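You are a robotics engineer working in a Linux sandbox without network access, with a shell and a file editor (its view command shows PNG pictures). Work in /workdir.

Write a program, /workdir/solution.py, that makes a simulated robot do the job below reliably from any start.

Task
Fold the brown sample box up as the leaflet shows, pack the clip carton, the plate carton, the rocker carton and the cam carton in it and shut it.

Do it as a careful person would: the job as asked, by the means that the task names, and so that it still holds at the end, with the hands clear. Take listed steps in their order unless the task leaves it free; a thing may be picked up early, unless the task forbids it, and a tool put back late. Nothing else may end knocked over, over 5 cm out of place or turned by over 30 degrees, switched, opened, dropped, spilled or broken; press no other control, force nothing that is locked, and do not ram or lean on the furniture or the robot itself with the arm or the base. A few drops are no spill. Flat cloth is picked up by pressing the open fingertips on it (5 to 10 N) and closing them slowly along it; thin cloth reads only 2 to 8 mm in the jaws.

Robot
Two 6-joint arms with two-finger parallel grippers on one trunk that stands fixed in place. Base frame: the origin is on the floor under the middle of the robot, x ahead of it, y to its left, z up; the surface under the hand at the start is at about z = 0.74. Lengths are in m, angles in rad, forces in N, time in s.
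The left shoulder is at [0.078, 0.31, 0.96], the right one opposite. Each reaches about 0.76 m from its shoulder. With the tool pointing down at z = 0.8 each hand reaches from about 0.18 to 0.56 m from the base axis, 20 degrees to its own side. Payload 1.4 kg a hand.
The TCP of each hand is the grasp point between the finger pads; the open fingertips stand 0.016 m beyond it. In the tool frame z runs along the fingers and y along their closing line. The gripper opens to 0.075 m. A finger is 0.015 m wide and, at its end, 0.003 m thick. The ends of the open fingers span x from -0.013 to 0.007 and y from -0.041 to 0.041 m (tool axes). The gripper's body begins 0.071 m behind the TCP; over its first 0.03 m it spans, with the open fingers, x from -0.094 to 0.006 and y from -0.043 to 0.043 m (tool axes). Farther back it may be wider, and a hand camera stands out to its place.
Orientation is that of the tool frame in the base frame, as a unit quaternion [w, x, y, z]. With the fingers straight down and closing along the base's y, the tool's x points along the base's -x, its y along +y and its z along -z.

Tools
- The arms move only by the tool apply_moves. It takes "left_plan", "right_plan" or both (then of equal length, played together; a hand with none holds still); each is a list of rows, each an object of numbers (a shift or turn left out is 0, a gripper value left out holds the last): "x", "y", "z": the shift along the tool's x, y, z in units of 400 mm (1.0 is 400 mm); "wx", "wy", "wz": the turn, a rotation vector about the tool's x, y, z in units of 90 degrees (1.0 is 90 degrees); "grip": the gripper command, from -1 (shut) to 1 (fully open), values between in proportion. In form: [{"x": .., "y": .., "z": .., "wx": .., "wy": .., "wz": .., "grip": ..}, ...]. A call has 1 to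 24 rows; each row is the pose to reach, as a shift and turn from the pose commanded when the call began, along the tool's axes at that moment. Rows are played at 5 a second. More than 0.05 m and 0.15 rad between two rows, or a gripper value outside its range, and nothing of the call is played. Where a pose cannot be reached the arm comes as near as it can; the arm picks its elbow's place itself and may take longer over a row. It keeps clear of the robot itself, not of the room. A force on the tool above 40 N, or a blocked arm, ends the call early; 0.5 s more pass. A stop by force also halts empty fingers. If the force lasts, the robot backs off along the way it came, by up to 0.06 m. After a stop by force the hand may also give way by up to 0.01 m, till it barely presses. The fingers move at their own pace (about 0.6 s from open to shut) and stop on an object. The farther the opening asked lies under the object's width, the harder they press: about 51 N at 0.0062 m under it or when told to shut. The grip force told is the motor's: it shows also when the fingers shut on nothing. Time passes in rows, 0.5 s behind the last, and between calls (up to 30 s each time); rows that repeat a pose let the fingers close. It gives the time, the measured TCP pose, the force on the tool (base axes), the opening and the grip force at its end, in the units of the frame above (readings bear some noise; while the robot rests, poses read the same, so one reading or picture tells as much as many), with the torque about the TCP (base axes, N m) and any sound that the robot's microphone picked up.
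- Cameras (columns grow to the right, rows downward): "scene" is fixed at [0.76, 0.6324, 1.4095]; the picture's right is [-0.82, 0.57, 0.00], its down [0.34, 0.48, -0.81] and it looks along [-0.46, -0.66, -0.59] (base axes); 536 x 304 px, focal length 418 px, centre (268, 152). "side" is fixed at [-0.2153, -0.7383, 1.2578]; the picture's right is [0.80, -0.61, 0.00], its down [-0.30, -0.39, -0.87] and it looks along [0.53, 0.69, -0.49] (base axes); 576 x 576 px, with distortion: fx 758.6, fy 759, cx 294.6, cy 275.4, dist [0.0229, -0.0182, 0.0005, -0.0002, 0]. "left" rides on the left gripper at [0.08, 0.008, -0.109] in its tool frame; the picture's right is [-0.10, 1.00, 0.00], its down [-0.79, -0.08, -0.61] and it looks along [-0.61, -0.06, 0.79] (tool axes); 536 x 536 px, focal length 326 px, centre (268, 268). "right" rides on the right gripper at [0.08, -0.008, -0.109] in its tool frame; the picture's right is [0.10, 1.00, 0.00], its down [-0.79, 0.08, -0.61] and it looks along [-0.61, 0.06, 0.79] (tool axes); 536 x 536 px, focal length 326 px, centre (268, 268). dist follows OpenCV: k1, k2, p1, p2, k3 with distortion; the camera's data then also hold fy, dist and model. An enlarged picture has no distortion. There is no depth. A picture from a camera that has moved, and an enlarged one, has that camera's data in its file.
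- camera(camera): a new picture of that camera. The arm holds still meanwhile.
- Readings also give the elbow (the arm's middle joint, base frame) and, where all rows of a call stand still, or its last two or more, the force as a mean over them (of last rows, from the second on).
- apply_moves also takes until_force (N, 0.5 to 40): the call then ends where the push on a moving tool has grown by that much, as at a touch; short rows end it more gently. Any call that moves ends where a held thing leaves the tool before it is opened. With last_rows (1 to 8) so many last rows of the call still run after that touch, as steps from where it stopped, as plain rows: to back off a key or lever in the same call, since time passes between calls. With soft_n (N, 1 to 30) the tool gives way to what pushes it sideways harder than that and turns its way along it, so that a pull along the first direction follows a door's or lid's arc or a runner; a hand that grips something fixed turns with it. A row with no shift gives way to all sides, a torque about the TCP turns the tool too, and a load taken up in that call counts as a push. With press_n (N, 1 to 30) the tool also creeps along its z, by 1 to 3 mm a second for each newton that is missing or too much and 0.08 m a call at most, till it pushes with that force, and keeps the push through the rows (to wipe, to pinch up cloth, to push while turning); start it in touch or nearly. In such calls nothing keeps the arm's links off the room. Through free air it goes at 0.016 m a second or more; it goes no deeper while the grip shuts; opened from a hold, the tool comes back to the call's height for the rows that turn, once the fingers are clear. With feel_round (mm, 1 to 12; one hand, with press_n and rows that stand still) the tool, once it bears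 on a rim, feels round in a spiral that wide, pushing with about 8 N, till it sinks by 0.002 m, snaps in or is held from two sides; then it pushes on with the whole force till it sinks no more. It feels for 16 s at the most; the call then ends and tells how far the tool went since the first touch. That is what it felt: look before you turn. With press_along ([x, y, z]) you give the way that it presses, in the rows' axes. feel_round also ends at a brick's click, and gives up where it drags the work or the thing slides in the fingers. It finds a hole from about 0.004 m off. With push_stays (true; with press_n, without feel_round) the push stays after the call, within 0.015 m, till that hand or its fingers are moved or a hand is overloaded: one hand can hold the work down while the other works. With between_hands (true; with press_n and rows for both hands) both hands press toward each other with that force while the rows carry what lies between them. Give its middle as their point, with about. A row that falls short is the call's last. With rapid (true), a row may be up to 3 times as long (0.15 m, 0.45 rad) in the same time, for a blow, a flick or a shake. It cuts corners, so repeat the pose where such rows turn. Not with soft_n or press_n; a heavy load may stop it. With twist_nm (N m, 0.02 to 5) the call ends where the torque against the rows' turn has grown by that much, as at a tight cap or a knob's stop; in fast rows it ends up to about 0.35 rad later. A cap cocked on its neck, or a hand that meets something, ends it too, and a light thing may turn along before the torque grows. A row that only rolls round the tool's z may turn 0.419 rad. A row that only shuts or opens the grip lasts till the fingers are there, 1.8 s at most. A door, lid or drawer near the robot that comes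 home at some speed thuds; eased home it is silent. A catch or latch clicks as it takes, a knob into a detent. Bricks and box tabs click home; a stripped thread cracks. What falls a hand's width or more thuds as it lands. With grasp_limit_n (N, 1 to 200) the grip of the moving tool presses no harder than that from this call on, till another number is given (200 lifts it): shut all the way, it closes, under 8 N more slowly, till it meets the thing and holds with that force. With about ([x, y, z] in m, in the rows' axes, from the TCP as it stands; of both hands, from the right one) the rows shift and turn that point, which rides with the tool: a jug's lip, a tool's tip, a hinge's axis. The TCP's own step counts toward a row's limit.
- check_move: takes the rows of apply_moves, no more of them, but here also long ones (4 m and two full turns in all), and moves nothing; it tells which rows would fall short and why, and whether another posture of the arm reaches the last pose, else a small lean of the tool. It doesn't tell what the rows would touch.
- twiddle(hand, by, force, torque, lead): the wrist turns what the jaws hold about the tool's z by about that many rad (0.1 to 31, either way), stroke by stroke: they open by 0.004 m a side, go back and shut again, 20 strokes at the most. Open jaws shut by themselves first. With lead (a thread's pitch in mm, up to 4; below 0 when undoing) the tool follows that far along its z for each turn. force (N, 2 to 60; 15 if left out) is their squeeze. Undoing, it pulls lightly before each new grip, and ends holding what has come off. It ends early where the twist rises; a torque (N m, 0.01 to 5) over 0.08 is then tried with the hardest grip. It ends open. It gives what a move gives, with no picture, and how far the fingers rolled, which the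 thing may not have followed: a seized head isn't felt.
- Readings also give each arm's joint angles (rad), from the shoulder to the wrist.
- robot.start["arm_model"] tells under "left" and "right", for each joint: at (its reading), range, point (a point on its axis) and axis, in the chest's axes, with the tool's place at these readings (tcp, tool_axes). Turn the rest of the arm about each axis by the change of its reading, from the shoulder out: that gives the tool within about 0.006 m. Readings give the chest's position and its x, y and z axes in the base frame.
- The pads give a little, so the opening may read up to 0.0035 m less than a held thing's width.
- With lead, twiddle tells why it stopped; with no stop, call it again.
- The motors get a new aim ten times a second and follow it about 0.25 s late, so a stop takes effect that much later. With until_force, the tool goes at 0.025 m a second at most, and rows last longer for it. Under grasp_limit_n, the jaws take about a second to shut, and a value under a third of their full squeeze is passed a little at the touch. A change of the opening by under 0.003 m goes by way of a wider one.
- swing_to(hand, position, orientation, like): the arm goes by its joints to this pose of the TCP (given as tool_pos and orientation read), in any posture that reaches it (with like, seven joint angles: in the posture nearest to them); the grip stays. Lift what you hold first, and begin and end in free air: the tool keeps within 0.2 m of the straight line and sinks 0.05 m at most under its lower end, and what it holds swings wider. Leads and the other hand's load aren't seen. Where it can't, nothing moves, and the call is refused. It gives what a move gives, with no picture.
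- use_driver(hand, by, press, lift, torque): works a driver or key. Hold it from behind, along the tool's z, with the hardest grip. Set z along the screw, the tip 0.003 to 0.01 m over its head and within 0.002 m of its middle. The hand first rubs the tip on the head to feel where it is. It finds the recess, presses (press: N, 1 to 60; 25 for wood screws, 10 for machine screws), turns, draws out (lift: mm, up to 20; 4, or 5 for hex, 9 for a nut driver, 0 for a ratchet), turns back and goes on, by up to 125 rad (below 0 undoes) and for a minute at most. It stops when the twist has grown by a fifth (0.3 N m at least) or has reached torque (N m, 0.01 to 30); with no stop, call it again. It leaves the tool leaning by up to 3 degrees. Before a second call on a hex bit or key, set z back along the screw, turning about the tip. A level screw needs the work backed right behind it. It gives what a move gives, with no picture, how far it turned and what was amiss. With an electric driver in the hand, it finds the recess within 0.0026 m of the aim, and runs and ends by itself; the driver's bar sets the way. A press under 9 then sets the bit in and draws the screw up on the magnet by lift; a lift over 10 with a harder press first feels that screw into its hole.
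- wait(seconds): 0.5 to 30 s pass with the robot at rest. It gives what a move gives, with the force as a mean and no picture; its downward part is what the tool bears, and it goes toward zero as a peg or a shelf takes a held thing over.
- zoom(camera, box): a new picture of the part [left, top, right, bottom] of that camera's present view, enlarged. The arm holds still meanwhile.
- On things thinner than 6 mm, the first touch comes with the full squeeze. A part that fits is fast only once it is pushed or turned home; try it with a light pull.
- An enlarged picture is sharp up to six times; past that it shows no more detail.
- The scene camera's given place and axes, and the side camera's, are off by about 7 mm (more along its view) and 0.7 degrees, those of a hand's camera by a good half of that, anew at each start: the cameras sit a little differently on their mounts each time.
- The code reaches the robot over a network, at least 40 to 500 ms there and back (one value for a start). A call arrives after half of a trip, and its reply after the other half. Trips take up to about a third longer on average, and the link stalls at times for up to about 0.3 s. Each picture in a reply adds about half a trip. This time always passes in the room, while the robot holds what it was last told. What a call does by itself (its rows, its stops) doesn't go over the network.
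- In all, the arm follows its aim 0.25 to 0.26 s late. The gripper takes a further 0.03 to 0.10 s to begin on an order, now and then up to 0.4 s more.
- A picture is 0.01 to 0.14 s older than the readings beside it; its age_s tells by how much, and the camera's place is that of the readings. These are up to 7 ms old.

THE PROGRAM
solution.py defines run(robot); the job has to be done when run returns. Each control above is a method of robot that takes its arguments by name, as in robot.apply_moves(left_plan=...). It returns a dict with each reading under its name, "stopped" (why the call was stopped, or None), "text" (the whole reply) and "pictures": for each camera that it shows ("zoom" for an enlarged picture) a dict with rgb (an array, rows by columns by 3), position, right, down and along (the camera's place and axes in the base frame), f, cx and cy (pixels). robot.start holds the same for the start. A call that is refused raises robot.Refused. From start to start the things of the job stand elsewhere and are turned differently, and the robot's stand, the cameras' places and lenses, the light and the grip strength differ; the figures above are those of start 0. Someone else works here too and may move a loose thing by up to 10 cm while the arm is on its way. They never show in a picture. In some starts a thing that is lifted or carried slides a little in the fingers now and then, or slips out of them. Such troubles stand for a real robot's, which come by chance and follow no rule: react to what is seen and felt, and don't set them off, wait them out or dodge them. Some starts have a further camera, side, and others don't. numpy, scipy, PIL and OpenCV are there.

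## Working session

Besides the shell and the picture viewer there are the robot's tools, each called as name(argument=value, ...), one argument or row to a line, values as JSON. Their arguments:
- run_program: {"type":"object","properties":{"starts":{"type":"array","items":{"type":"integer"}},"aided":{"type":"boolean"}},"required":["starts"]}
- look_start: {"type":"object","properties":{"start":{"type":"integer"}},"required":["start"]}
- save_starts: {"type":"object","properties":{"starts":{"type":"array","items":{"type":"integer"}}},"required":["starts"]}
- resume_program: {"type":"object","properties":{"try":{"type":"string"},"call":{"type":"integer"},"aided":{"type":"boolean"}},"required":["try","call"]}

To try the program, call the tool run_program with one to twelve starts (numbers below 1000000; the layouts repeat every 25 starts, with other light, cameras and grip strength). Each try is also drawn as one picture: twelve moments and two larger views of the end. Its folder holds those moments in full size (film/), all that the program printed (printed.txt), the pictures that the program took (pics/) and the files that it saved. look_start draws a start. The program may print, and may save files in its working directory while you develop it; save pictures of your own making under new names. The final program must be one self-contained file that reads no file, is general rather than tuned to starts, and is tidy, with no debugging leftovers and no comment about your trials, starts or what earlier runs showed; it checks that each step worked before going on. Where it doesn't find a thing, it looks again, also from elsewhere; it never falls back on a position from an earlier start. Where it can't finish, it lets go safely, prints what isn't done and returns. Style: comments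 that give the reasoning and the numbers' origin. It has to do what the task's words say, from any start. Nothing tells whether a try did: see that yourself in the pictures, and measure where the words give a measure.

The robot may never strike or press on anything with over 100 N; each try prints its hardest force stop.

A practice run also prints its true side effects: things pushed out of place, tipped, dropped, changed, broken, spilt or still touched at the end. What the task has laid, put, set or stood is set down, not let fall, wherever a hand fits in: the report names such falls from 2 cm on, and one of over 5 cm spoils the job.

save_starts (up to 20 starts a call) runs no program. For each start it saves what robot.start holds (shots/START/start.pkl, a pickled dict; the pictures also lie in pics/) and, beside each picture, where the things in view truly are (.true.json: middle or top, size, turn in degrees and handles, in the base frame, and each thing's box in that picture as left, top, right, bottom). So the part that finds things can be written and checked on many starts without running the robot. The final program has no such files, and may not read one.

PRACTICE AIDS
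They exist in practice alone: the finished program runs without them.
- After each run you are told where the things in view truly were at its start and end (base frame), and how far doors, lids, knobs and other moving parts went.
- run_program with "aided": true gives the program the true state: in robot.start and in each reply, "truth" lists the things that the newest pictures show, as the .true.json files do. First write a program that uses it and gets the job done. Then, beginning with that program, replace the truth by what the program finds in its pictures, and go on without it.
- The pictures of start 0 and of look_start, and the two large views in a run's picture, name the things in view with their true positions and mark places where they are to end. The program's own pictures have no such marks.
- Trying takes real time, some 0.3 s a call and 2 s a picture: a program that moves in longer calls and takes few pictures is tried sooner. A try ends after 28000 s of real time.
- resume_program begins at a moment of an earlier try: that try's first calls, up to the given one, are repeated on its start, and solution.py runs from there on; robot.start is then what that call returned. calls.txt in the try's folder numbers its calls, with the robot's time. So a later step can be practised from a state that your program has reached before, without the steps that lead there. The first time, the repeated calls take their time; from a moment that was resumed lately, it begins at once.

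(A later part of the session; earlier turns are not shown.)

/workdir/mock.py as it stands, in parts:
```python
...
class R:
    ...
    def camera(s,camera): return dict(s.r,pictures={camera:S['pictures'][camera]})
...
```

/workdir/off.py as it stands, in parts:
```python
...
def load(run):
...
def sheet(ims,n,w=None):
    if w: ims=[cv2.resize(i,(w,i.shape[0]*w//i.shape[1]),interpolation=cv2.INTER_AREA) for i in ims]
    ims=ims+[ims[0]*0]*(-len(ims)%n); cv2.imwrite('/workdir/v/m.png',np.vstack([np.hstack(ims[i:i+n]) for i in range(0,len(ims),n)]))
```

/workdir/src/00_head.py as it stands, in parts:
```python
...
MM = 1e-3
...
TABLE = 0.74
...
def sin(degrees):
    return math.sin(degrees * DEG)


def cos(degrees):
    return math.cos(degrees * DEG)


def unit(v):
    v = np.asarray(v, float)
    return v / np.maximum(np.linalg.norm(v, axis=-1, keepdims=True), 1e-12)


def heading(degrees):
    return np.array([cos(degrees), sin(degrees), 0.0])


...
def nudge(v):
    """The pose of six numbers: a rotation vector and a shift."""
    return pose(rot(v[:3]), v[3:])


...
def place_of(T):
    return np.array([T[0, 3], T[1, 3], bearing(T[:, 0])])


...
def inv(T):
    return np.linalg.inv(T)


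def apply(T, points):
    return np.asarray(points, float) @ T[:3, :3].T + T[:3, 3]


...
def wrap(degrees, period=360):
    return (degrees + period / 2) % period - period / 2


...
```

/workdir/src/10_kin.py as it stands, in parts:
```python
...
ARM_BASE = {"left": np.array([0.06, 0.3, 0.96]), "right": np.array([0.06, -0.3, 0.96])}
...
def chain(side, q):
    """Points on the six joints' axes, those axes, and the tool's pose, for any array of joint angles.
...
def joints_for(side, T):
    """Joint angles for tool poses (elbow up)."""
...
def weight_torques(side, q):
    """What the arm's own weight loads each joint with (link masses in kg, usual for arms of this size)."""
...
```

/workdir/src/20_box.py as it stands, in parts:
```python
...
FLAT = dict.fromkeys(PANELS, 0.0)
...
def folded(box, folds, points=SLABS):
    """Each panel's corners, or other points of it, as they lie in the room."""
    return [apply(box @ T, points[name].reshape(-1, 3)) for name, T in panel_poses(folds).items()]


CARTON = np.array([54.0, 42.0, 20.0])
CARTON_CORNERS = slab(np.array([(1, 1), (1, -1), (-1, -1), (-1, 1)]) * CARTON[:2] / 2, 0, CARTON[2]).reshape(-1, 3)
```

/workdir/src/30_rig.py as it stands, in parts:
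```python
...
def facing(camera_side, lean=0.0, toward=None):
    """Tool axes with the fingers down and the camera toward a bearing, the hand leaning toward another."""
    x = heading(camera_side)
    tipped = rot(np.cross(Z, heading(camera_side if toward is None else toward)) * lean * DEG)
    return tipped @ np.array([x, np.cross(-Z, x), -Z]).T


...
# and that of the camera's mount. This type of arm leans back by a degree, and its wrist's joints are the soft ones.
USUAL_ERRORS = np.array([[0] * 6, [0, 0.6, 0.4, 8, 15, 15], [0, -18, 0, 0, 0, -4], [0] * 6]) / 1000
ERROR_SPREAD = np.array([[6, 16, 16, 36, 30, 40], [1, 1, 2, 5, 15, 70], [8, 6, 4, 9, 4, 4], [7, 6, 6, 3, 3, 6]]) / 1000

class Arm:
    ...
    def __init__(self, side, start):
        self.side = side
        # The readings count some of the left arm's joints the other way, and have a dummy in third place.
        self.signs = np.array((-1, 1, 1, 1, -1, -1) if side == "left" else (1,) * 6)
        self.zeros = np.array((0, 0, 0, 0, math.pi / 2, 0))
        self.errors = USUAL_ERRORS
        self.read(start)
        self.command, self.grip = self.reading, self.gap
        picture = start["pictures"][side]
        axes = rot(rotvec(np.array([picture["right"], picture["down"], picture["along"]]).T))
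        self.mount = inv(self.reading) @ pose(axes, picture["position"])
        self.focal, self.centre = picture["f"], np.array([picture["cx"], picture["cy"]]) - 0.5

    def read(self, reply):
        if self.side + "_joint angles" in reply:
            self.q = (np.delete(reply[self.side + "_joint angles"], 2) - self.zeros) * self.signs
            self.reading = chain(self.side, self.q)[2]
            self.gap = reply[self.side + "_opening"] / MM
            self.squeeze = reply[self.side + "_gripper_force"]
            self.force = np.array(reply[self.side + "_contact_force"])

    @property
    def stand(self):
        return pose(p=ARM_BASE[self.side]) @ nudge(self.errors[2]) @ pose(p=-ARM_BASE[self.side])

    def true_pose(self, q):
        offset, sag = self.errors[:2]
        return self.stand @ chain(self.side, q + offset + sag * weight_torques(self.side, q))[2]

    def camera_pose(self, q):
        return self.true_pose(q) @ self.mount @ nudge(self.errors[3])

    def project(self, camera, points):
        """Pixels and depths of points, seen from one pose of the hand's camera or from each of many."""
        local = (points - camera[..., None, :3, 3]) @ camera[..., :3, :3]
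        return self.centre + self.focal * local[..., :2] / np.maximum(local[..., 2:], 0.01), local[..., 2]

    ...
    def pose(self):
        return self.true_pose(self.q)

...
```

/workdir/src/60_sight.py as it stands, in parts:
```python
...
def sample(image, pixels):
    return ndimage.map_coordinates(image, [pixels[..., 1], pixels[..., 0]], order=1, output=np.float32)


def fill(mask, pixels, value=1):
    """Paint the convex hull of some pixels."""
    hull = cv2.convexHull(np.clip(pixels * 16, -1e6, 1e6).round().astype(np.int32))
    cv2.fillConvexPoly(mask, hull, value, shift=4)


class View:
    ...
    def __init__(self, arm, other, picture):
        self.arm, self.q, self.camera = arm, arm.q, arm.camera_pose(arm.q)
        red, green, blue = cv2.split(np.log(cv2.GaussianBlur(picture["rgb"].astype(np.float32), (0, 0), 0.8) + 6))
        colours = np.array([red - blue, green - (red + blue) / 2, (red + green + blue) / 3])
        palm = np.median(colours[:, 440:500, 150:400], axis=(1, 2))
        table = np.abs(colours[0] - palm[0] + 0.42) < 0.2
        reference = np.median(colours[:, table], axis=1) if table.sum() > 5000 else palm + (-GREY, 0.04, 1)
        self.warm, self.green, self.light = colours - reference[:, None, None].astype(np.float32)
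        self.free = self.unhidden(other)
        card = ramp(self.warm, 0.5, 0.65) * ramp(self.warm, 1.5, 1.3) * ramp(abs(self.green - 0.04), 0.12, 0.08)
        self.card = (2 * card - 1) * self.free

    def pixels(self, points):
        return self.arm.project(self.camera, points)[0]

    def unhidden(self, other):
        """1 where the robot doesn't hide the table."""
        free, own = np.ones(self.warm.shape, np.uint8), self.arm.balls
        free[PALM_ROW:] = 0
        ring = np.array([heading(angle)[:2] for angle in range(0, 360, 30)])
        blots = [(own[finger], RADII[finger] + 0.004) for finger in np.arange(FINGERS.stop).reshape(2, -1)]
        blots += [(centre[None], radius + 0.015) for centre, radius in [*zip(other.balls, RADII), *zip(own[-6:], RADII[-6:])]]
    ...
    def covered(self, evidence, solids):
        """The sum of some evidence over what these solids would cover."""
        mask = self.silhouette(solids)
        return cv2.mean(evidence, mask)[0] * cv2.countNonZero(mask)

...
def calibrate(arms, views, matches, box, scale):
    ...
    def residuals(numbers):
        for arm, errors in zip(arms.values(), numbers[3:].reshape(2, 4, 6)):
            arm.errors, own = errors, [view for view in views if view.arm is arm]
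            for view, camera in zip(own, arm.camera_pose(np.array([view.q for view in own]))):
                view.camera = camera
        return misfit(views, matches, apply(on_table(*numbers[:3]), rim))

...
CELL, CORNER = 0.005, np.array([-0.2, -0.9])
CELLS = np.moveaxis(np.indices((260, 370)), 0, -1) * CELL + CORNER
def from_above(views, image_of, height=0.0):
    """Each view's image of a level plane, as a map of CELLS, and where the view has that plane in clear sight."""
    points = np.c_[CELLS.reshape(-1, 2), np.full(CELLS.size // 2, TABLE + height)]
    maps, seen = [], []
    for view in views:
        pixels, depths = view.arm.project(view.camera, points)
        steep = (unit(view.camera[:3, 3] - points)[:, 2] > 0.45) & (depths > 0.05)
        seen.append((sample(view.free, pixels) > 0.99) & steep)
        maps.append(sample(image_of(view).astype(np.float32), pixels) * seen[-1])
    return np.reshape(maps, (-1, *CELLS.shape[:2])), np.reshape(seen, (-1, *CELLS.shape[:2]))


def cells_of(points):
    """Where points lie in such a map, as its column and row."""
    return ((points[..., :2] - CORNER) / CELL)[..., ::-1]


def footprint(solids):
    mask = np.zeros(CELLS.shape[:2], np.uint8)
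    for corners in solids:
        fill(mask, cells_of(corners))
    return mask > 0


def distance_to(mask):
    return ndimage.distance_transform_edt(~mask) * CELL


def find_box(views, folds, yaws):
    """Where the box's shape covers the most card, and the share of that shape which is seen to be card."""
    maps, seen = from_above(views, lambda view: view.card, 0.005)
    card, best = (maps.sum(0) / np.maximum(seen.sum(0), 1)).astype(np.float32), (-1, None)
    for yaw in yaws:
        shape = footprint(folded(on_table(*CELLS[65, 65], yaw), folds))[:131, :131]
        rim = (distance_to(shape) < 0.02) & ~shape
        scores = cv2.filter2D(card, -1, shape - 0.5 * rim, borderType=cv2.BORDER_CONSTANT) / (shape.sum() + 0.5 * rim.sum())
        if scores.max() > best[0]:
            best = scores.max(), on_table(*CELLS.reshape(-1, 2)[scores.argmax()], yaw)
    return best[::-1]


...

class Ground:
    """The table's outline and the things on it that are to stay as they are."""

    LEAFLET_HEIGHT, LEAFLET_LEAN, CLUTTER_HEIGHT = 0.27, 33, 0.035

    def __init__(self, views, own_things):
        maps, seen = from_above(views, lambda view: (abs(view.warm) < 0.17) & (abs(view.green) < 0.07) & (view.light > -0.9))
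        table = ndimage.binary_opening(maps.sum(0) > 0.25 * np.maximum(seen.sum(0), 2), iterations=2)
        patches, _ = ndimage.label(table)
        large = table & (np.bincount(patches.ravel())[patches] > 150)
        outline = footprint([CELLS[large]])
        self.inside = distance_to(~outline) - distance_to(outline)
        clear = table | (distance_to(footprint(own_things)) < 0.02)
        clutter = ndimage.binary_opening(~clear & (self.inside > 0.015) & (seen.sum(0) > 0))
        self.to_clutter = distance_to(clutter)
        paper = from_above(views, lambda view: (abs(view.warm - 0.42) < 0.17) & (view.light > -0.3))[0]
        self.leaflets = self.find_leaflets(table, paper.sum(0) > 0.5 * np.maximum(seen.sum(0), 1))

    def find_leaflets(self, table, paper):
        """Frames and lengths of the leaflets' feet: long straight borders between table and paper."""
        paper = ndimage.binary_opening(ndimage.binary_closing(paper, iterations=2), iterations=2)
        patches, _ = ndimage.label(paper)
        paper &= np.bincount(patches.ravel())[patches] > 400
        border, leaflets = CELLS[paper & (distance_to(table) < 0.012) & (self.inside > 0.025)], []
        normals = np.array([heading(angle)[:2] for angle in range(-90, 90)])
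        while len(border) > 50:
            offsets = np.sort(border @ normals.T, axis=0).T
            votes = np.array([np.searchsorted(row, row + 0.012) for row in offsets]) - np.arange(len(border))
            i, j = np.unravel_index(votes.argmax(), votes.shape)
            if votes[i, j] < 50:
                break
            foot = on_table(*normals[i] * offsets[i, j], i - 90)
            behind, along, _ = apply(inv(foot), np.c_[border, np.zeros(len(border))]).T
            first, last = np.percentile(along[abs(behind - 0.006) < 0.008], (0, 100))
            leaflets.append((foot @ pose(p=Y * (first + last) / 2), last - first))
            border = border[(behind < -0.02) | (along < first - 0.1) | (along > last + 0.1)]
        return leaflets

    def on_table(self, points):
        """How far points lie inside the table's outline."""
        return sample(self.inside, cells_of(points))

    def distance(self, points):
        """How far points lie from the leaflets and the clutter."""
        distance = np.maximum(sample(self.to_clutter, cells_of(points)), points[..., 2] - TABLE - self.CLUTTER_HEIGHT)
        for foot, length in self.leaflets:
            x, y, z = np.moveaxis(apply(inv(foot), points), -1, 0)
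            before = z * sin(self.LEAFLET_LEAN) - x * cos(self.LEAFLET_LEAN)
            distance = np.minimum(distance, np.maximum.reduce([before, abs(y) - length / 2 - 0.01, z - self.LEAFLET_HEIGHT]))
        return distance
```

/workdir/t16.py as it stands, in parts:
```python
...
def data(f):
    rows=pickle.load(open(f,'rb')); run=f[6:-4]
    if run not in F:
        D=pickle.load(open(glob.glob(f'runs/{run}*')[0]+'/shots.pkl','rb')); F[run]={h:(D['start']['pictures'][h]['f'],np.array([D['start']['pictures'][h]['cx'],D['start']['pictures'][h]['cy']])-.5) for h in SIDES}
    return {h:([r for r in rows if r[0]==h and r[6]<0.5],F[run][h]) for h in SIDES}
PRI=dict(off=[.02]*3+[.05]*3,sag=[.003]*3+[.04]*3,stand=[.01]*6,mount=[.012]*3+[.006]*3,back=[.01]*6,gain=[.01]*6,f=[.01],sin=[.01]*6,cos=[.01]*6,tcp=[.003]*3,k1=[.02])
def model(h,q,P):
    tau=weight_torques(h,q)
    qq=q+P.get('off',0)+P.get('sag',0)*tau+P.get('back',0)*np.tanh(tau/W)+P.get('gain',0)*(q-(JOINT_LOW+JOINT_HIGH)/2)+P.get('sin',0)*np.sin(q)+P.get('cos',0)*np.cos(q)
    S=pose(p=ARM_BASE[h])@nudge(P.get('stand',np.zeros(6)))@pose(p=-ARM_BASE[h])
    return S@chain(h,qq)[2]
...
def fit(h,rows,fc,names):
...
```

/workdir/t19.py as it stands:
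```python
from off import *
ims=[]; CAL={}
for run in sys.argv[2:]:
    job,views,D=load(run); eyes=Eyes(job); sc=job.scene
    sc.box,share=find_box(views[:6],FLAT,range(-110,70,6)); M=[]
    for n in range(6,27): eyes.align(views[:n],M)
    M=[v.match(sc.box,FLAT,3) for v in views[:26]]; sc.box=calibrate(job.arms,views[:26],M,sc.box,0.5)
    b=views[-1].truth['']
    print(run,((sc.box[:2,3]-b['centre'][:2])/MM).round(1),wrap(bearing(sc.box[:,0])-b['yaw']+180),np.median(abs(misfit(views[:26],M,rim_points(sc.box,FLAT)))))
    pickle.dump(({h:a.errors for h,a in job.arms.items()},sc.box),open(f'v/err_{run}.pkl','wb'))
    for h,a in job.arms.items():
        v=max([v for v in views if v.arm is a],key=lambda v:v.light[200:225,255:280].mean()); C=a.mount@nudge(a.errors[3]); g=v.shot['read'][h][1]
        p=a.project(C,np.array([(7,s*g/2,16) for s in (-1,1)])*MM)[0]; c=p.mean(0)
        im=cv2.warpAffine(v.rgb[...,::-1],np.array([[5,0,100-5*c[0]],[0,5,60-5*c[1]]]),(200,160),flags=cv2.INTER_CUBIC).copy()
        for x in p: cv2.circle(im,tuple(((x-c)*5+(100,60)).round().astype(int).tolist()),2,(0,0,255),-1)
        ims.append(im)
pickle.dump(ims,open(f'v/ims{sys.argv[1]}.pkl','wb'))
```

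View /workdir/v/m.png

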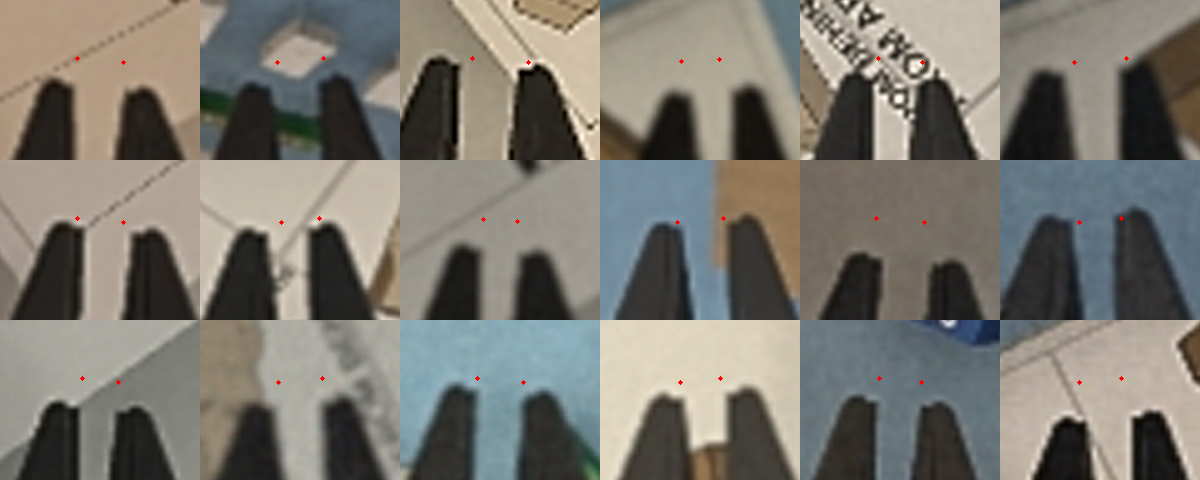

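```bash
cd /workdir && cat > t20.py <<'EOF'
from t16 import *
PRI['stand']=[.02]*6; A=[]
for f in runs:
    for h,(rows,fc) in data(f).items():
        P,r=fit(h,rows,fc,'off sag stand mount'.split()); s=1 if h=='left' else -1
        T=np.array([pose(facing(0),(x,s*y,z)) for x in (0.25,0.35,0.45) for y in (0.1,0.3) for z in (0.78,0.9)])
        q=joints_for(h,T); A.append((model(h,q,P)-chain(h,q)[2])[:,:3,3]*1000)
A=np.array(A); print(np.c_[T[:,:3,3],A.mean(0).round(1),A.std(0).round(1)])
EOF
python3 t20.py
```

```text
[[ 0.25  0.1   0.78  0.8   0.6  -1.9   4.1   8.    3.9 ]
 [ 0.25  0.1   0.9  -0.9   0.9  -1.9   4.1   7.8   4.  ]
 [ 0.25  0.3   0.78  0.7   0.   -1.1   2.8   4.    4.4 ]
 [ 0.25  0.3   0.9  -0.8   0.2  -1.3   1.3   4.3   4.5 ]
 [ 0.35  0.1   0.78  0.4   0.5  -1.1   2.9   6.2   4.1 ]
 [ 0.35  0.1   0.9  -1.    0.8  -1.2   2.7   6.3   4.  ]
 [ 0.35  0.3   0.78  0.4   0.   -0.5   2.7   3.8   4.3 ]
 [ 0.35  0.3   0.9  -1.    0.1  -0.6   1.6   4.    4.1 ]
 [ 0.45  0.1   0.78  0.    0.4  -0.8   2.1   5.2   4.3 ]
 [ 0.45  0.1   0.9  -1.    0.7  -0.8   1.9   5.4   4.1 ]
 [ 0.45  0.3   0.78 -0.   -0.   -0.3   2.1   3.7   4.5 ]
 [ 0.45  0.3   0.9  -1.1   0.1  -0.3   1.5   3.9   4.3 ]]
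```

```bash
cd /workdir && sed -i 's/facing(0)/facing(180)/; s/for x in (0.25,0.35,0.45) for y in (0.1,0.3) for z in (0.78,0.9)/for x in (0.25,0.32,0.4) for y in (0.2,0.3) for z in (0.85,0.92,1.0)/' t20.py && python3 t20.py
```

```text
[[ 0.25  0.2   0.85 -0.1   0.6  -1.3   2.4   3.    2.3 ]
 [ 0.25  0.2   0.92 -0.9   0.7  -1.4   2.2   3.1   2.4 ]
 [ 0.25  0.2   1.   -1.7   0.9  -1.4   2.3   3.4   2.4 ]
 [ 0.25  0.3   0.85  0.    0.1  -1.4   2.    2.4   2.5 ]
 [ 0.25  0.3   0.92 -0.8   0.2  -1.4   1.7   2.7   2.5 ]
 [ 0.25  0.3   1.   -1.6   0.3  -1.4   1.8   3.1   2.5 ]
 [ 0.32  0.2   0.85 -0.2   0.5  -0.9   2.1   2.4   2.2 ]
 [ 0.32  0.2   0.92 -0.9   0.6  -0.9   1.9   2.6   2.1 ]
 [ 0.32  0.2   1.   -1.6   0.8  -0.9   2.    2.8   2.1 ]
 [ 0.32  0.3   0.85 -0.2   0.1  -1.    1.9   2.1   2.3 ]
 [ 0.32  0.3   0.92 -0.8   0.2  -1.    1.7   2.4   2.3 ]
 [ 0.32  0.3   1.   -1.5   0.3  -1.    1.8   2.9   2.3 ]
 [ 0.4   0.2   0.85 -0.3   0.4  -0.7   1.7   2.1   2.3 ]
 [ 0.4   0.2   0.92 -0.9   0.5  -0.7   1.6   2.2   2.2 ]
 [ 0.4   0.2   1.   -1.5   0.7  -0.7   1.7   2.6   2.3 ]
 [ 0.4   0.3   0.85 -0.3   0.1  -0.8   1.6   2.    2.5 ]
 [ 0.4   0.3   0.92 -0.9   0.2  -0.8   1.5   2.3   2.4 ]
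 [ 0.4   0.3   1.   -1.5   0.3  -0.8   1.7   2.7   2.4 ]]
```

```bash
cd /workdir && python3 - <<'EOF'
s=open('src/30_rig.py').read()
s=s.replace("[0, -18, 0, 0, 0, -4], [0] * 6]) / 1000","[0, -18, 0, 0, 0, -1], [0] * 6]) / 1000").replace("[8, 6, 4, 9, 4, 4]","[8, 6, 4, 2, 2, 2.5]")
s=s.replace("self.errors = USUAL_ERRORS\n","self.home = joints_for(side, pose(facing(180), ARM_BASE[side] + (0.3, 0, -0.11)))\n        self.set_errors(USUAL_ERRORS)\n")
a=s.index("    @property\n    def stand"); b=s.index("    def camera_pose")
s=s[:a]+'''    def set_errors(self, errors):
        """The stand's error counts from the home posture, where the robot's own readings are nearly right."""
        self.errors, self.stand = errors, np.eye(4)
        read, bent = chain(self.side, self.home)[2], self.true_pose(self.home)
        self.stand = pose(p=read[:3, 3]) @ nudge(errors[2]) @ pose(p=-bent[:3, 3])

    def true_pose(self, q):
        offset, sag = self.errors[:2]
        return self.stand @ chain(self.side, q + offset + sag * weight_torques(self.side, q))[2]

'''+s[b:]
open('src/30_rig.py','w').write(s)
s=open('src/60_sight.py').read()
s=s.replace("            arm.errors, own = errors, [view for view in views if view.arm is arm]\n","            arm.set_errors(errors)\n            own = [view for view in views if view.arm is arm]\n")
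open('src/60_sight.py','w').write(s)
EOF
cat >> off.py <<'EOF'
def loadcal(run):
    job,views,D=load(run); E,job.scene.box=pickle.load(open(f'/workdir/v/err_{run}.pkl','rb'))
    for h,a in job.arms.items(): a.set_errors(E[h])
    for v in views: v.camera=v.arm.camera_pose(v.q)
    return job,views,D
SURVEYS='054_start4 054_start5 054_start6 054_start9 054_start12 054_start16 054_start18 054_start21 053_start22'.split()
def topmap(views,ground=None,k=2):
    ch=[from_above(views,lambda v:v.rgb[...,c]) for c in (2,1,0)]
    im=np.dstack([m.sum(0)/np.maximum(s.sum(0),1) for m,s in ch]).astype(np.uint8)
    im=cv2.resize(im,None,fx=k,fy=k)
    if ground is not None:
        for m,c in ((ground.inside>0,(0,255,0)),(ground.to_clutter==0,(0,0,255))):
            cs,_=cv2.findContours(cv2.resize(m.astype(np.uint8),None,fx=k,fy=k,interpolation=0),cv2.RETR_LIST,cv2.CHAIN_APPROX_NONE); cv2.drawContours(im,cs,-1,c,1)
        for f,L in ground.leaflets: poly(im,apply(f,[(0,-L/2,0),(0,L/2,0),(.03,0,0)]),(255,0,255),k)
    return im
def poly(im,p,c,k=2): cv2.polylines(im,[(((cells_of(np.array(p))+.5)*k-.5)*16).astype(np.int32)],True,c,1,cv2.LINE_AA,4)
def upright(im,text='',k=2):
    im=im[50*k:220*k,60*k:300*k][::-1,::-1].copy(); cv2.putText(im,text,(3,18),0,.6,(0,255,255),2); return im
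EOF
(python3 t19.py 0 054_start4 054_start5 054_start6 054_start9 053_start22 & python3 t19.py 1 054_start12 054_start16 054_start18 054_start21; wait)
cat > t21.py <<'EOF'
from off import *
ims=[]
for run in SURVEYS:
    job,views,D=loadcal(run); t=time.time(); g=Ground(views[:26],folded(job.scene.box,FLAT)); print(run,time.time()-t,[round(L,2) for _,L in g.leaflets])
    ims.append(upright(topmap(views[:26],g),run[9:]))
sheet(ims,3)
EOF
python3 t21.py
```

```text
054_start12 [-0.1  0.6] -0.5703022845237058 0.3711093549799248
054_start16 [-0.2 -1.2] 0.010926894835336043 0.26215834052982034
054_start18 [-1.3 -1.5] -0.0633969301998718 0.34857550281745947
054_start21 [2.3 2. ] -0.4529448204541495 0.4084737408081677
054_start4 [ 0.1 -1.4] -0.5569332686562802 0.33730754933013074
054_start5 [-0.7 -0.1] 0.4361196763622388 0.32276597160516124
054_start6 [0.7 0.3] -0.09723617793622452 0.3712184014533479
054_start9 [1.3 0.9] 0.07866051315437517 0.3874269688533981
053_start22 [1.6 0.6] 0.48643942580969224 0.3437738418515275
054_start4 0.6700937747955322 [np.float64(0.42)]
054_start5 0.7619369029998779 [np.float64(0.43)]
054_start6 0.7555263042449951 [np.float64(1.14)]
054_start9 0.88240647315979 [np.float64(0.44)]
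054_start12 0.8423442840576172 [np.float64(0.89)]
054_start16 0.5170187950134277 [np.float64(0.43), np.float64(0.14)]
054_start18 0.5008742809295654 [np.float64(0.98)]
054_start21 0.578549861907959 [np.float64(0.87), np.float64(0.3)]
053_start22 0.858372688293457 [np.float64(0.43), np.float64(0.17)]
```

View /workdir/v/m.png

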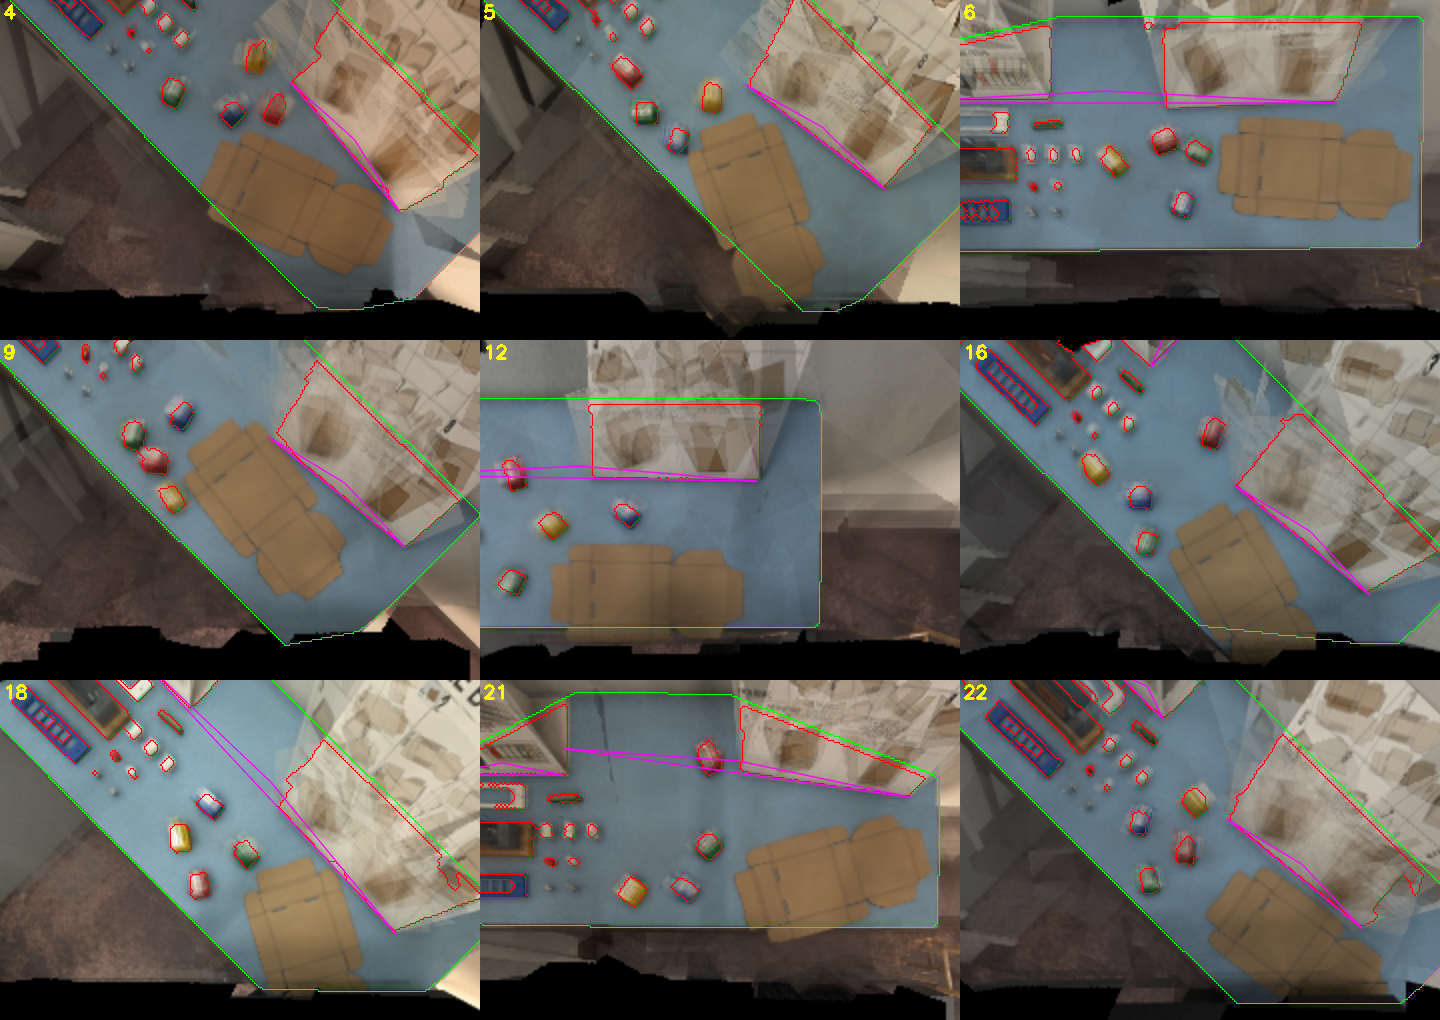

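```bash
cd /workdir && cat > t22.py <<'EOF'
from off import *
ims=[]
for run in SURVEYS:
    job,views,D=loadcal(run); T=views[-1].truth
    if run==SURVEYS[0]: print(T['clip carton'], list(T))
    for n in ('clip','plate','rocker','cam'):
        t=T[n+' carton']; c=apply(on_table(*t['centre'][:2],t['yaw']),CARTON_CORNERS)
        v=max(views,key=lambda v:v.covered(v.free,[c])*(v.arm.project(v.camera,c)[1].min()>0.05)); p=v.pixels(c); m=p.mean(0); k=100/np.ptp(p,axis=0).max()
        im=cv2.warpAffine(v.rgb[...,::-1],np.array([[k,0,60-k*m[0]],[0,k,60-k*m[1]]]),(120,120),flags=cv2.INTER_CUBIC).copy()
        for x in p[4:]: cv2.circle(im,tuple(((x-m)*k+60).round().astype(int).tolist()),1,(255,0,255),-1)
        ims.append(im)
sheet(ims,12)
EOF
python3 t22.py
```

```text
{'name': 'clip carton', 'centre': [0.741, -0.04, 0.75], 'size': [0.054, 0.042, 0.02], 'yaw': 171.0, 'tilt': 0, 'foot_top_z': [0.74, 0.76], 't': 70.7} ['', 'clip carton', 'inside', 'plate carton', 'rocker carton', 'cam carton', 'right back ear', 'back wall', 'right lid wing', 'right side', 'lid', 'right front ear', 'left back ear', 'left lid wing', 'lid flap', 'left side', 'front wall', 'wall top', 'inner wall', 'left front ear', 'leaflet']
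```

View /workdir/v/m.png

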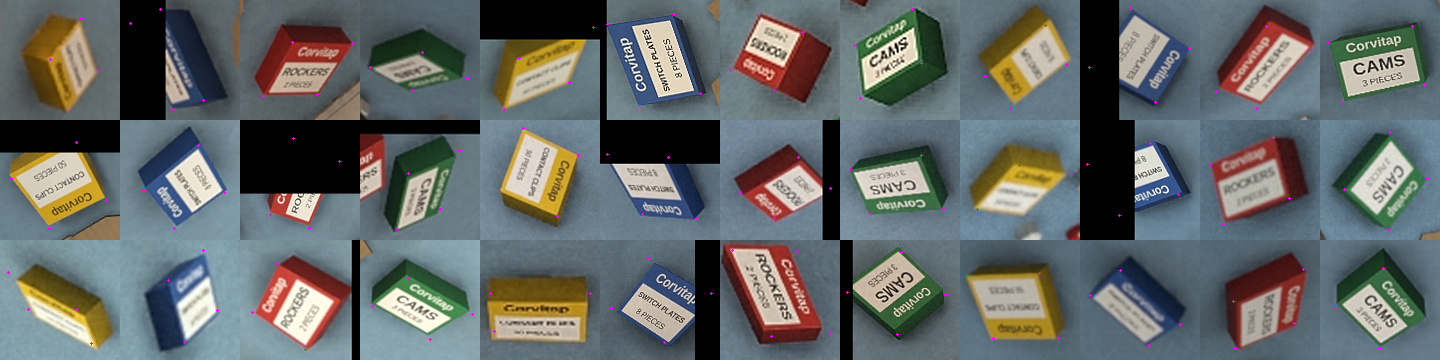

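```bash
cd /workdir && mkdir -p old/src_v1 && cp src/*.py old/src_v1/ && python3 - <<'EOF'
s=open('src/60_sight.py').read()
a=s.index("class Ground:")
s=s[:a]+'''class Ground:
    """The table's outline and the things on it that are to stay as they are."""

    LEAFLET_HEIGHT, LEAFLET_LEAN, CLUTTER_HEIGHT = 0.27, 33, 0.035

    def __init__(self, views, box, own_things):
        maps, seen = from_above(views, lambda view: view.table)
        share = maps.sum(0) / np.maximum(seen.sum(0), 1)
        table = ndimage.binary_opening(share > 0.25, iterations=2)
        outline = footprint([CELLS[sum(patches_of(table, 150), np.zeros_like(table))]])
        self.inside = distance_to(~outline) - distance_to(outline)
        foreign = (self.inside > 0.015) & seen.any(0) & (distance_to(footprint(own_things)) > 0.02)
        clutter = foreign & (share < 0.3)
        large = sorted(patches_of(clutter, 400), key=lambda patch: cdist(CELLS[patch], [box[:2, 3]]).min())
        self.to_clutter, self.to_tall = distance_to(clutter), distance_to(sum(large[1:], np.zeros_like(table)))
        self.leaflets = [self.foot_of(CELLS[patch], box) for patch in large[:1]]

    @staticmethod
    def foot_of(cells, box):
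        """The frame and the length of the leaflet's foot: its longest straight border that faces the box."""
        feet = []
        for angle in range(-90, 90):
            behind, along = ((cells - box[:2, 3]) @ heading(a)[:2] for a in (angle, angle + 90))
            border = along[behind < behind.min() + 0.02]
            middle = (behind.min(), (border.min() + border.max()) / 2, 0)
            feet.append((len(border) * (behind.min() > 0), on_table(*box[:2, 3], angle) @ pose(p=middle), np.ptp(border)))
        return max(feet, key=lambda foot: foot[0])[1:]

    def on_table(self, points):
        """How far points lie inside the table's outline."""
        return sample(self.inside, cells_of(points))

    def clearance(self, points):
        """How far points on the table lie from all that stands on it."""
        return sample(self.to_clutter, cells_of(points))

    def distance(self, points):
        """How far points in the air lie from it. The leaflet leans back; other large things count as upright."""
        height = points[..., 2] - TABLE
        distance = np.minimum(np.maximum(self.clearance(points), height - self.CLUTTER_HEIGHT),
                              np.maximum(sample(self.to_tall, cells_of(points)), height - self.LEAFLET_HEIGHT))
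        for foot, length in self.leaflets:
            x, y, _ = np.moveaxis(apply(inv(foot), points), -1, 0)
            before = height * sin(self.LEAFLET_LEAN) - x * cos(self.LEAFLET_LEAN)
            beside, above = abs(y) - length / 2 - 0.01, height - self.LEAFLET_HEIGHT
            distance = np.minimum(distance, np.maximum.reduce([before, beside, above]))
        return distance


# ---------------------------------------------------------------- the cartons

CARTON_COLOURS = {
    "clip carton": lambda warm, green: (warm > 1.25) & (green > 0.22),  # yellow
    "plate carton": lambda warm, green: (warm < -0.27) & (green < 0.08),  # blue
    "rocker carton": lambda warm, green: (warm > 0.9) & (green < -0.28),  # red
    "cam carton": lambda warm, green: (warm < 0.5) & (green > 0.17),  # green
}


def climb(score, start, steps, rounds):
    """The numbers near a start that score best, by ever finer steps along each."""
    best, value = np.array(start, float), score(start)
    for fineness in 0.5 ** np.arange(rounds).repeat(2):
        for step in np.vstack([np.diag(steps), -np.diag(steps)]) * fineness:
            while (better := score(best + step)) > value:
                best, value = best + step, better
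    return best, value


def fit_carton(views, name, near):
    """How well a carton of this colour matches the views near a point (1 at best), and its pose."""
    def corners(place, swollen=1):
        return [apply(on_table(*place), CARTON_CORNERS * swollen)]

    def score(place):
        return sum(view.covered(image, corners(place)) for view, image in zip(views, evidence))

    views = [view for view in views if view.sees(corners((*near, 0))[0]).mean() > 0.7]
    views = sorted(views, key=lambda view: np.linalg.norm(view.camera[:3, 3] - (*near, TABLE)))[:4]
    if not views:
        return 0.0, None
    colours = [np.float32(view.coloured(name)) for view in views]
    # The white label is neither the carton's colour nor table nor card, so it counts a little.
    evidence = [np.where(colour, 1, np.where(view.label, 0.4, -1)).astype(np.float32) * view.free
                for view, colour in zip(views, colours)]
    place, _ = max((climb(score, (*near, yaw), (0.008, 0.008, 12), 4) for yaw in range(0, 180, 45)), key=lambda fit: fit[1])
    area = sum(view.covered(view.free, corners(place)) for view in views) + 1
    own, around = (sum(view.covered(colour, corners(place, swollen)) for view, colour in zip(views, colours))
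                   for swollen in (1, (1.6, 1.8, 1)))
    return min(score(place) - 2 * (around - own), 2 * own) / area, on_table(*place)


def find_carton(views, name):
    """The pose of a carton, wherever these views show it; None if they don't."""
    maps, seen = from_above(views, lambda view: view.coloured(name), CARTON[2] / 2 * MM)
    likely = ndimage.gaussian_filter(maps.sum(0) / np.maximum(seen.sum(0), 1), 3)
    peaks = np.argwhere((likely > 0.1) & (likely == ndimage.maximum_filter(likely, 15)))
    fits = [fit_carton(views, name, CELLS[tuple(peak)]) for peak in peaks]
    return max(fits + [(0.3, None)], key=lambda fit: fit[0])[1]
'''
s=s.replace('''def find_box(''','''def patches_of(mask, cells):
    """The connected parts of a mask that have so many cells at least."""
    labels, count = ndimage.label(mask)
    return [labels == i for i, size in enumerate(np.bincount(labels.ravel())) if i and size >= cells]


def find_box(''').replace("labels, count = ndimage","labels, _ = ndimage")
s=s.replace("return ndimage.distance_transform_edt(~mask) * CELL","return ndimage.distance_transform_edt(~mask) * CELL if mask.any() else np.ones(mask.shape)")
s=s.replace('''        self.card = (2 * card - 1) * self.free
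''','''        self.card = (2 * card - 1) * self.free
        self.table = (abs(self.warm) < 0.17) & (abs(self.green) < 0.07) & (self.light > -0.9)
        self.label = (self.warm > 0.2) & (self.warm < 0.55) & (abs(self.green + 0.03) < 0.15)

    def coloured(self, carton):
        return CARTON_COLOURS[carton](self.warm, self.green) & (self.free > 0)

    def sees(self, points):
        pixels, depths = self.arm.project(self.camera, points)
        return (sample(self.free, pixels) > 0.99) & (depths > 0.05) & (unit(self.camera[:3, 3] - points)[:, 2] > 0.45)
''')
s=s.replace('''    maps, seen = [], []
    for view in views:
        pixels, depths = view.arm.project(view.camera, points)
        steep = (unit(view.camera[:3, 3] - points)[:, 2] > 0.45) & (depths > 0.05)
        seen.append((sample(view.free, pixels) > 0.99) & steep)
        maps.append(sample(image_of(view).astype(np.float32), pixels) * seen[-1])
''','''    seen = [view.sees(points) for view in views]
    maps = [sample(np.float32(image_of(view)), view.pixels(points)) * sight for view, sight in zip(views, seen)]
''')
open('src/60_sight.py','w').write(s)
EOF
cat > t21.py <<'EOF'
from off import *
import off
ims=[]
for run in SURVEYS:
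    job,views,D=loadcal(run); t=time.time(); T=views[-1].truth; out=[]; own=folded(job.scene.box,FLAT); V=views[:int(sys.argv[1])]
    S=[]; f0=fit_carton
    def fc(*a): r=f0(*a); S.append(round(r[0],2)); return r
    off.fit_carton=fc
    for n in CARTON_COLOURS:
        S.clear(); C=find_carton(V,n)
        if C is not None: own.append(apply(C,CARTON_CORNERS)); e=place_of(C)-(*T[n]['centre'][:2],T[n]['yaw']); out.append(f'{e[0]*1000:.0f},{e[1]*1000:.0f},{wrap(e[2],180):.0f}')
        out.append(str(sorted(S)[::-1][:2]))
    g=Ground(V,job.scene.box,own); print(run[9:],round(time.time()-t),'%.2f'%g.leaflets[0][1],*out)
    ims.append(upright(topmap(V,g),run[9:]))
sheet(ims,3,440)
EOF
python3 t21.py 6
```

```text
4 1 0.42 [0.25] [0.18, 0.13] 3,-3,4 [0.37, -0.32] 1,-1,2 [0.43, -0.33]
5 1 0.42 [0.22] [0.18, 0.02] [0.29, 0.0] 1,-0,-0 [0.56, 0.0]
6 2 0.44 [0.15] [0.15, 0.07] 3,2,3 [0.32, 0.06] 3,1,-1 [0.46, -0.75]
9 1 0.43 [0.17] [0.09, -0.01] [0.29, -0.64] 4,4,0 [0.46]
12 1 0.42 3,-0,-1 [0.33] [0.08] [0.26, 0.0] 3,6,2 [0.36, -0.53]
16 1 0.43 [0.19] [0.17, -0.04] [0.28, -0.75] 1,0,2 [0.44, -0.33]
18 1 0.43 1,-0,-1 [0.31] [0.2, 0.19] [0.23, -0.75] 0,-2,-0 [0.46, -0.54]
21 2 0.43 6,6,1 [0.34] [0.22, -0.01] [0.2, -0.24] 3,3,0 [0.37, -0.56]
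22 1 0.43 8,1,3 [0.32] [0.16, 0.15] [0.28, -0.74] 4,0,1 [0.45, -0.64]
```

View /workdir/v/m.png

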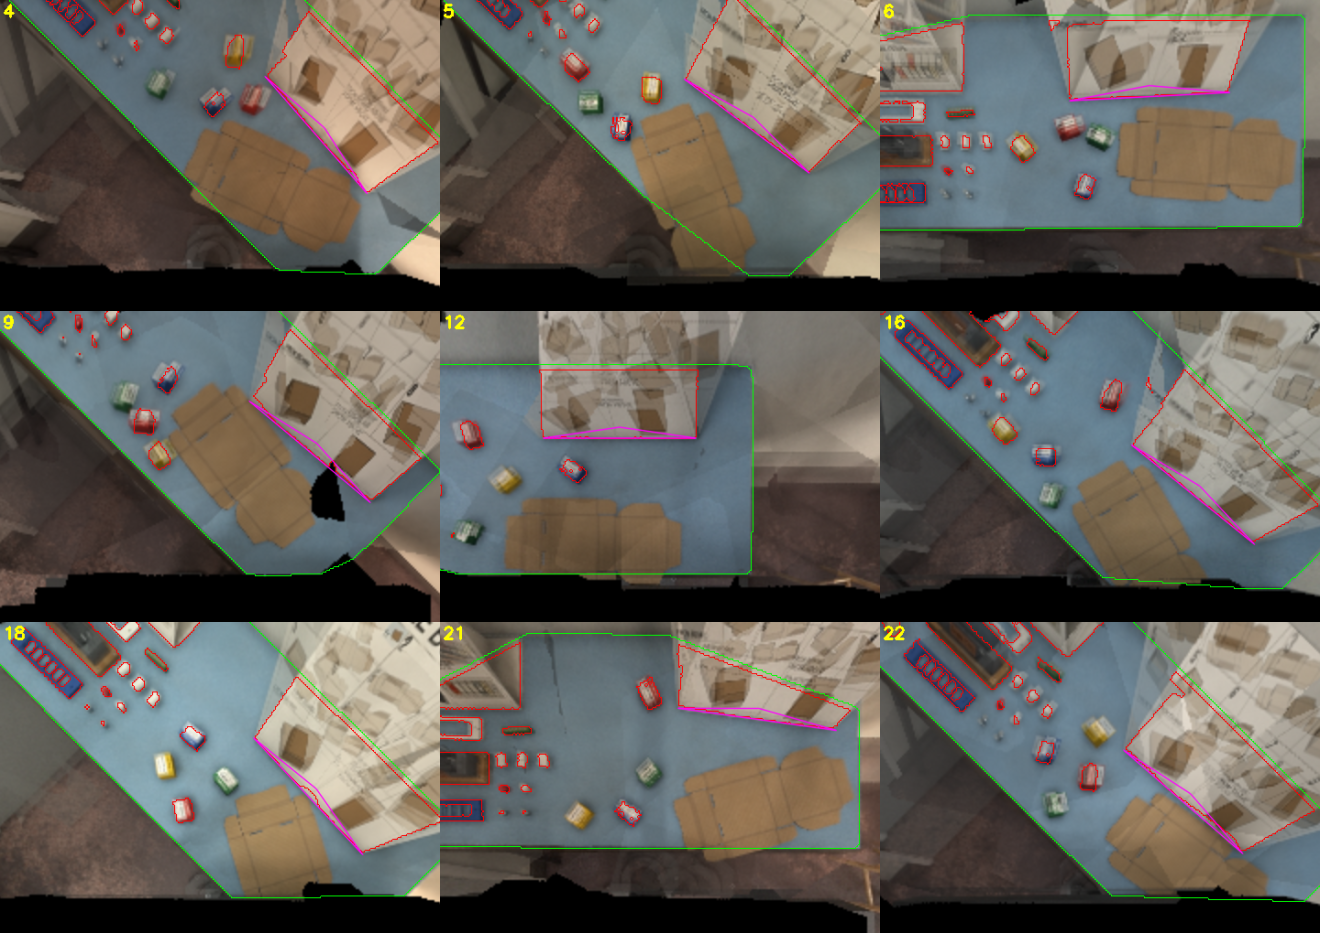

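```bash
cd /workdir && python3 - <<'EOF'
s=open('src/60_sight.py').read()
a=s.index("    colours = [np.float32(view.coloured"); b=s.index("def find_carton")
s=s[:a]+'''    hulls = [hulls_of(view.coloured(name)) for view in views]
    # The label's coloured border is too thin to show from afar, so white beside a hull counts a little.
    evidence = [np.float32(np.where(hull, 1, np.where(view.label, 0.4, -1))) * view.free for view, hull in zip(views, hulls)]
    place, _ = max((climb(score, (*near, yaw), (0.008, 0.008, 12), 5) for yaw in range(0, 180, 45)), key=lambda fit: fit[1])
    area = sum(view.covered(view.free, corners(place)) for view in views) + 1
    own, around = (sum(view.covered(hull, corners(place, swollen)) for view, hull in zip(views, hulls))
                   for swollen in (1, (1.6, 1.8, 1)))
    return min(score(place) - 2 * (around - own), 1.5 * own) / area, on_table(*place)


'''+s[b:]
s=s.replace('''def fit_carton(''','''def hulls_of(mask):
    """The convex hulls of a mask's patches, with those that nearly touch taken as one."""
    labels, hulls = ndimage.label(ndimage.maximum_filter(mask, 5))[0] * mask, np.zeros(mask.shape, np.uint8)
    for i in np.flatnonzero(np.bincount(labels.ravel())[1:] > 20) + 1:
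        fill(hulls, np.argwhere(labels == i)[:, ::-1])
    return hulls


def fit_carton(''').replace("fits + [(0.3, None)]","fits + [(0.45, None)]")
open('src/60_sight.py','w').write(s)
EOF
python3 t21.py 6; python3 t21.py 26
```

```text
4 2 0.42 6,-1,6 [0.54] 1,-3,2 [0.48, 0.28] 3,-2,4 [0.77, -0.31] 1,-1,-1 [0.75, -0.26]
5 2 0.42 1,-1,2 [0.68] 0,1,2 [0.84, 0.36] -2,0,1 [0.58, 0.0] 1,-0,3 [0.85, -0.66]
6 2 0.44 2,3,-2 [0.59] 1,1,0 [0.58, 0.04] 2,2,4 [0.55, 0.0] 3,1,-1 [0.77, -0.23]
9 1 0.43 -1,3,0 [0.57] [0.37, 0.28] 2,3,-1 [0.58, -0.63] 4,5,0 [0.67]
12 1 0.42 2,-0,0 [0.5] 1,-1,2 [0.49] 5,0,6 [0.56, 0.0] 1,5,4 [0.55, -0.22]
16 2 0.43 4,-1,5 [0.47] -1,-2,-4 [0.57, -0.11] 2,-2,2 [0.57, -0.78] -0,-1,-2 [0.68, -0.23]
18 1 0.43 2,-0,-1 [0.56] -1,-1,-6 [0.55, 0.38] 0,-1,0 [0.61, -0.74] -1,-1,-2 [0.74, -0.29]
21 2 0.43 7,4,4 [0.49] 5,2,-1 [0.65, 0.44] 5,3,4 [0.59, -0.24] 5,2,-1 [0.71, -0.26]
22 1 0.43 9,1,0 [0.48] 4,-1,-3 [0.67, 0.14] 5,-1,0 [0.64, -0.73] 4,0,1 [0.8, -0.45]
4 3 0.43 0,-1,-2 [0.55] 2,-1,2 [0.73, 0.28] 2,-1,-0 [0.67, -0.31] 2,-0,4 [0.81, -0.26]
5 3 0.43 1,-1,0 [0.7] 0,1,1 [0.91, 0.36] -1,-0,1 [0.59, 0.0] 2,0,2 [0.81, -0.44]
6 4 0.43 -1,1,-0 [0.6] 1,-1,-2 [0.6, 0.04] 1,2,0 [0.67, 0.0] 0,0,0 [0.85, -0.23]
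9 3 0.43 -2,0,0 [0.79] 1,2,2 [0.7, 0.28] 0,-1,-0 [0.71, -0.63] 0,0,4 [0.79]
12 3 0.42 1,0,-0 [0.63] 0,1,-1 [0.68, 0.0] 6,2,-1 [0.73, -0.28] 1,0,1 [0.89, -0.18]
16 3 0.43 0,-3,-3 [0.56] 1,-3,-1 [0.81, -0.11] -1,-2,-2 [0.72, -0.78] 1,-1,-2 [0.84, -0.23]
18 3 0.43 2,-0,2 [0.58] 0,-1,-3 [0.57, 0.38] 0,-0,-0 [0.71, -0.74] -4,-0,1 [0.81, -0.29]
21 4 0.44 8,8,-0 [0.51] 4,4,0 [0.86, 0.44] 5,3,0 [0.64, -0.24] 5,2,0 [0.93, -0.26]
22 3 0.44 3,2,2 [0.64] 1,2,2 [0.63, 0.04] 3,3,2 [0.76, -0.72] 2,1,1 [0.85, -0.45]
```

```bash
cd /workdir && sed -i 's/np.float32(np.where(hull, 1, np.where(view.label, 0.4, -1))) \* view.free/np.float32(np.where(hull, 1, np.where(view.label, 0.8, -1))) * view.free/; s/so white beside a hull counts a little/so white beside a hull counts nearly as much/; s/(self.warm > 0.2) \& (self.warm < 0.55) \& (abs(self.green + 0.03) < 0.15)/(self.warm > 0.15) \& (self.warm < 0.6) \& (abs(self.green + 0.03) < 0.15)/' src/60_sight.py && python3 t21.py 26
```

```text
4 4 0.43 2,-1,-4 [0.71] 2,-1,2 [0.78, 0.28] 2,-2,-1 [0.75, -0.06] 2,-0,4 [0.82, -0.34]
5 4 0.43 1,-1,-1 [0.8] 0,1,1 [0.91, 0.36] -1,-1,0 [0.71, 0.0] 2,0,2 [0.82, -0.34]
6 3 0.43 -2,0,-0 [0.71] 1,-1,-2 [0.67, 0.04] 1,2,0 [0.77, 0.0] 0,0,0 [0.85, -0.19]
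9 3 0.43 -2,0,0 [0.83] 1,2,2 [0.73, 0.28] 1,-0,1 [0.79, -0.21] -0,-1,3 [0.8]
12 3 0.42 1,0,0 [0.73] 0,1,-1 [0.76, 0.0] 6,1,1 [0.8, 0.0] 1,0,1 [0.89, -0.15]
16 4 0.43 -1,-3,2 [0.71] 1,-3,-1 [0.84, -0.11] -1,-3,-1 [0.8, 0.0] 1,-1,-2 [0.84, -0.23]
18 4 0.43 2,-0,2 [0.74] 0,-1,-3 [0.66, 0.38] 0,-0,-0 [0.8, -0.54] -4,-0,1 [0.83, -0.23]
21 5 0.44 6,8,3 [0.69] 4,4,0 [0.87, 0.44] 6,2,3 [0.66, 0.0] 5,2,0 [0.93, -0.23]
22 5 0.44 3,2,2 [0.74] 1,1,1 [0.7, 0.04] 3,3,2 [0.83, -0.64] 2,0,1 [0.84, 0.0]
```

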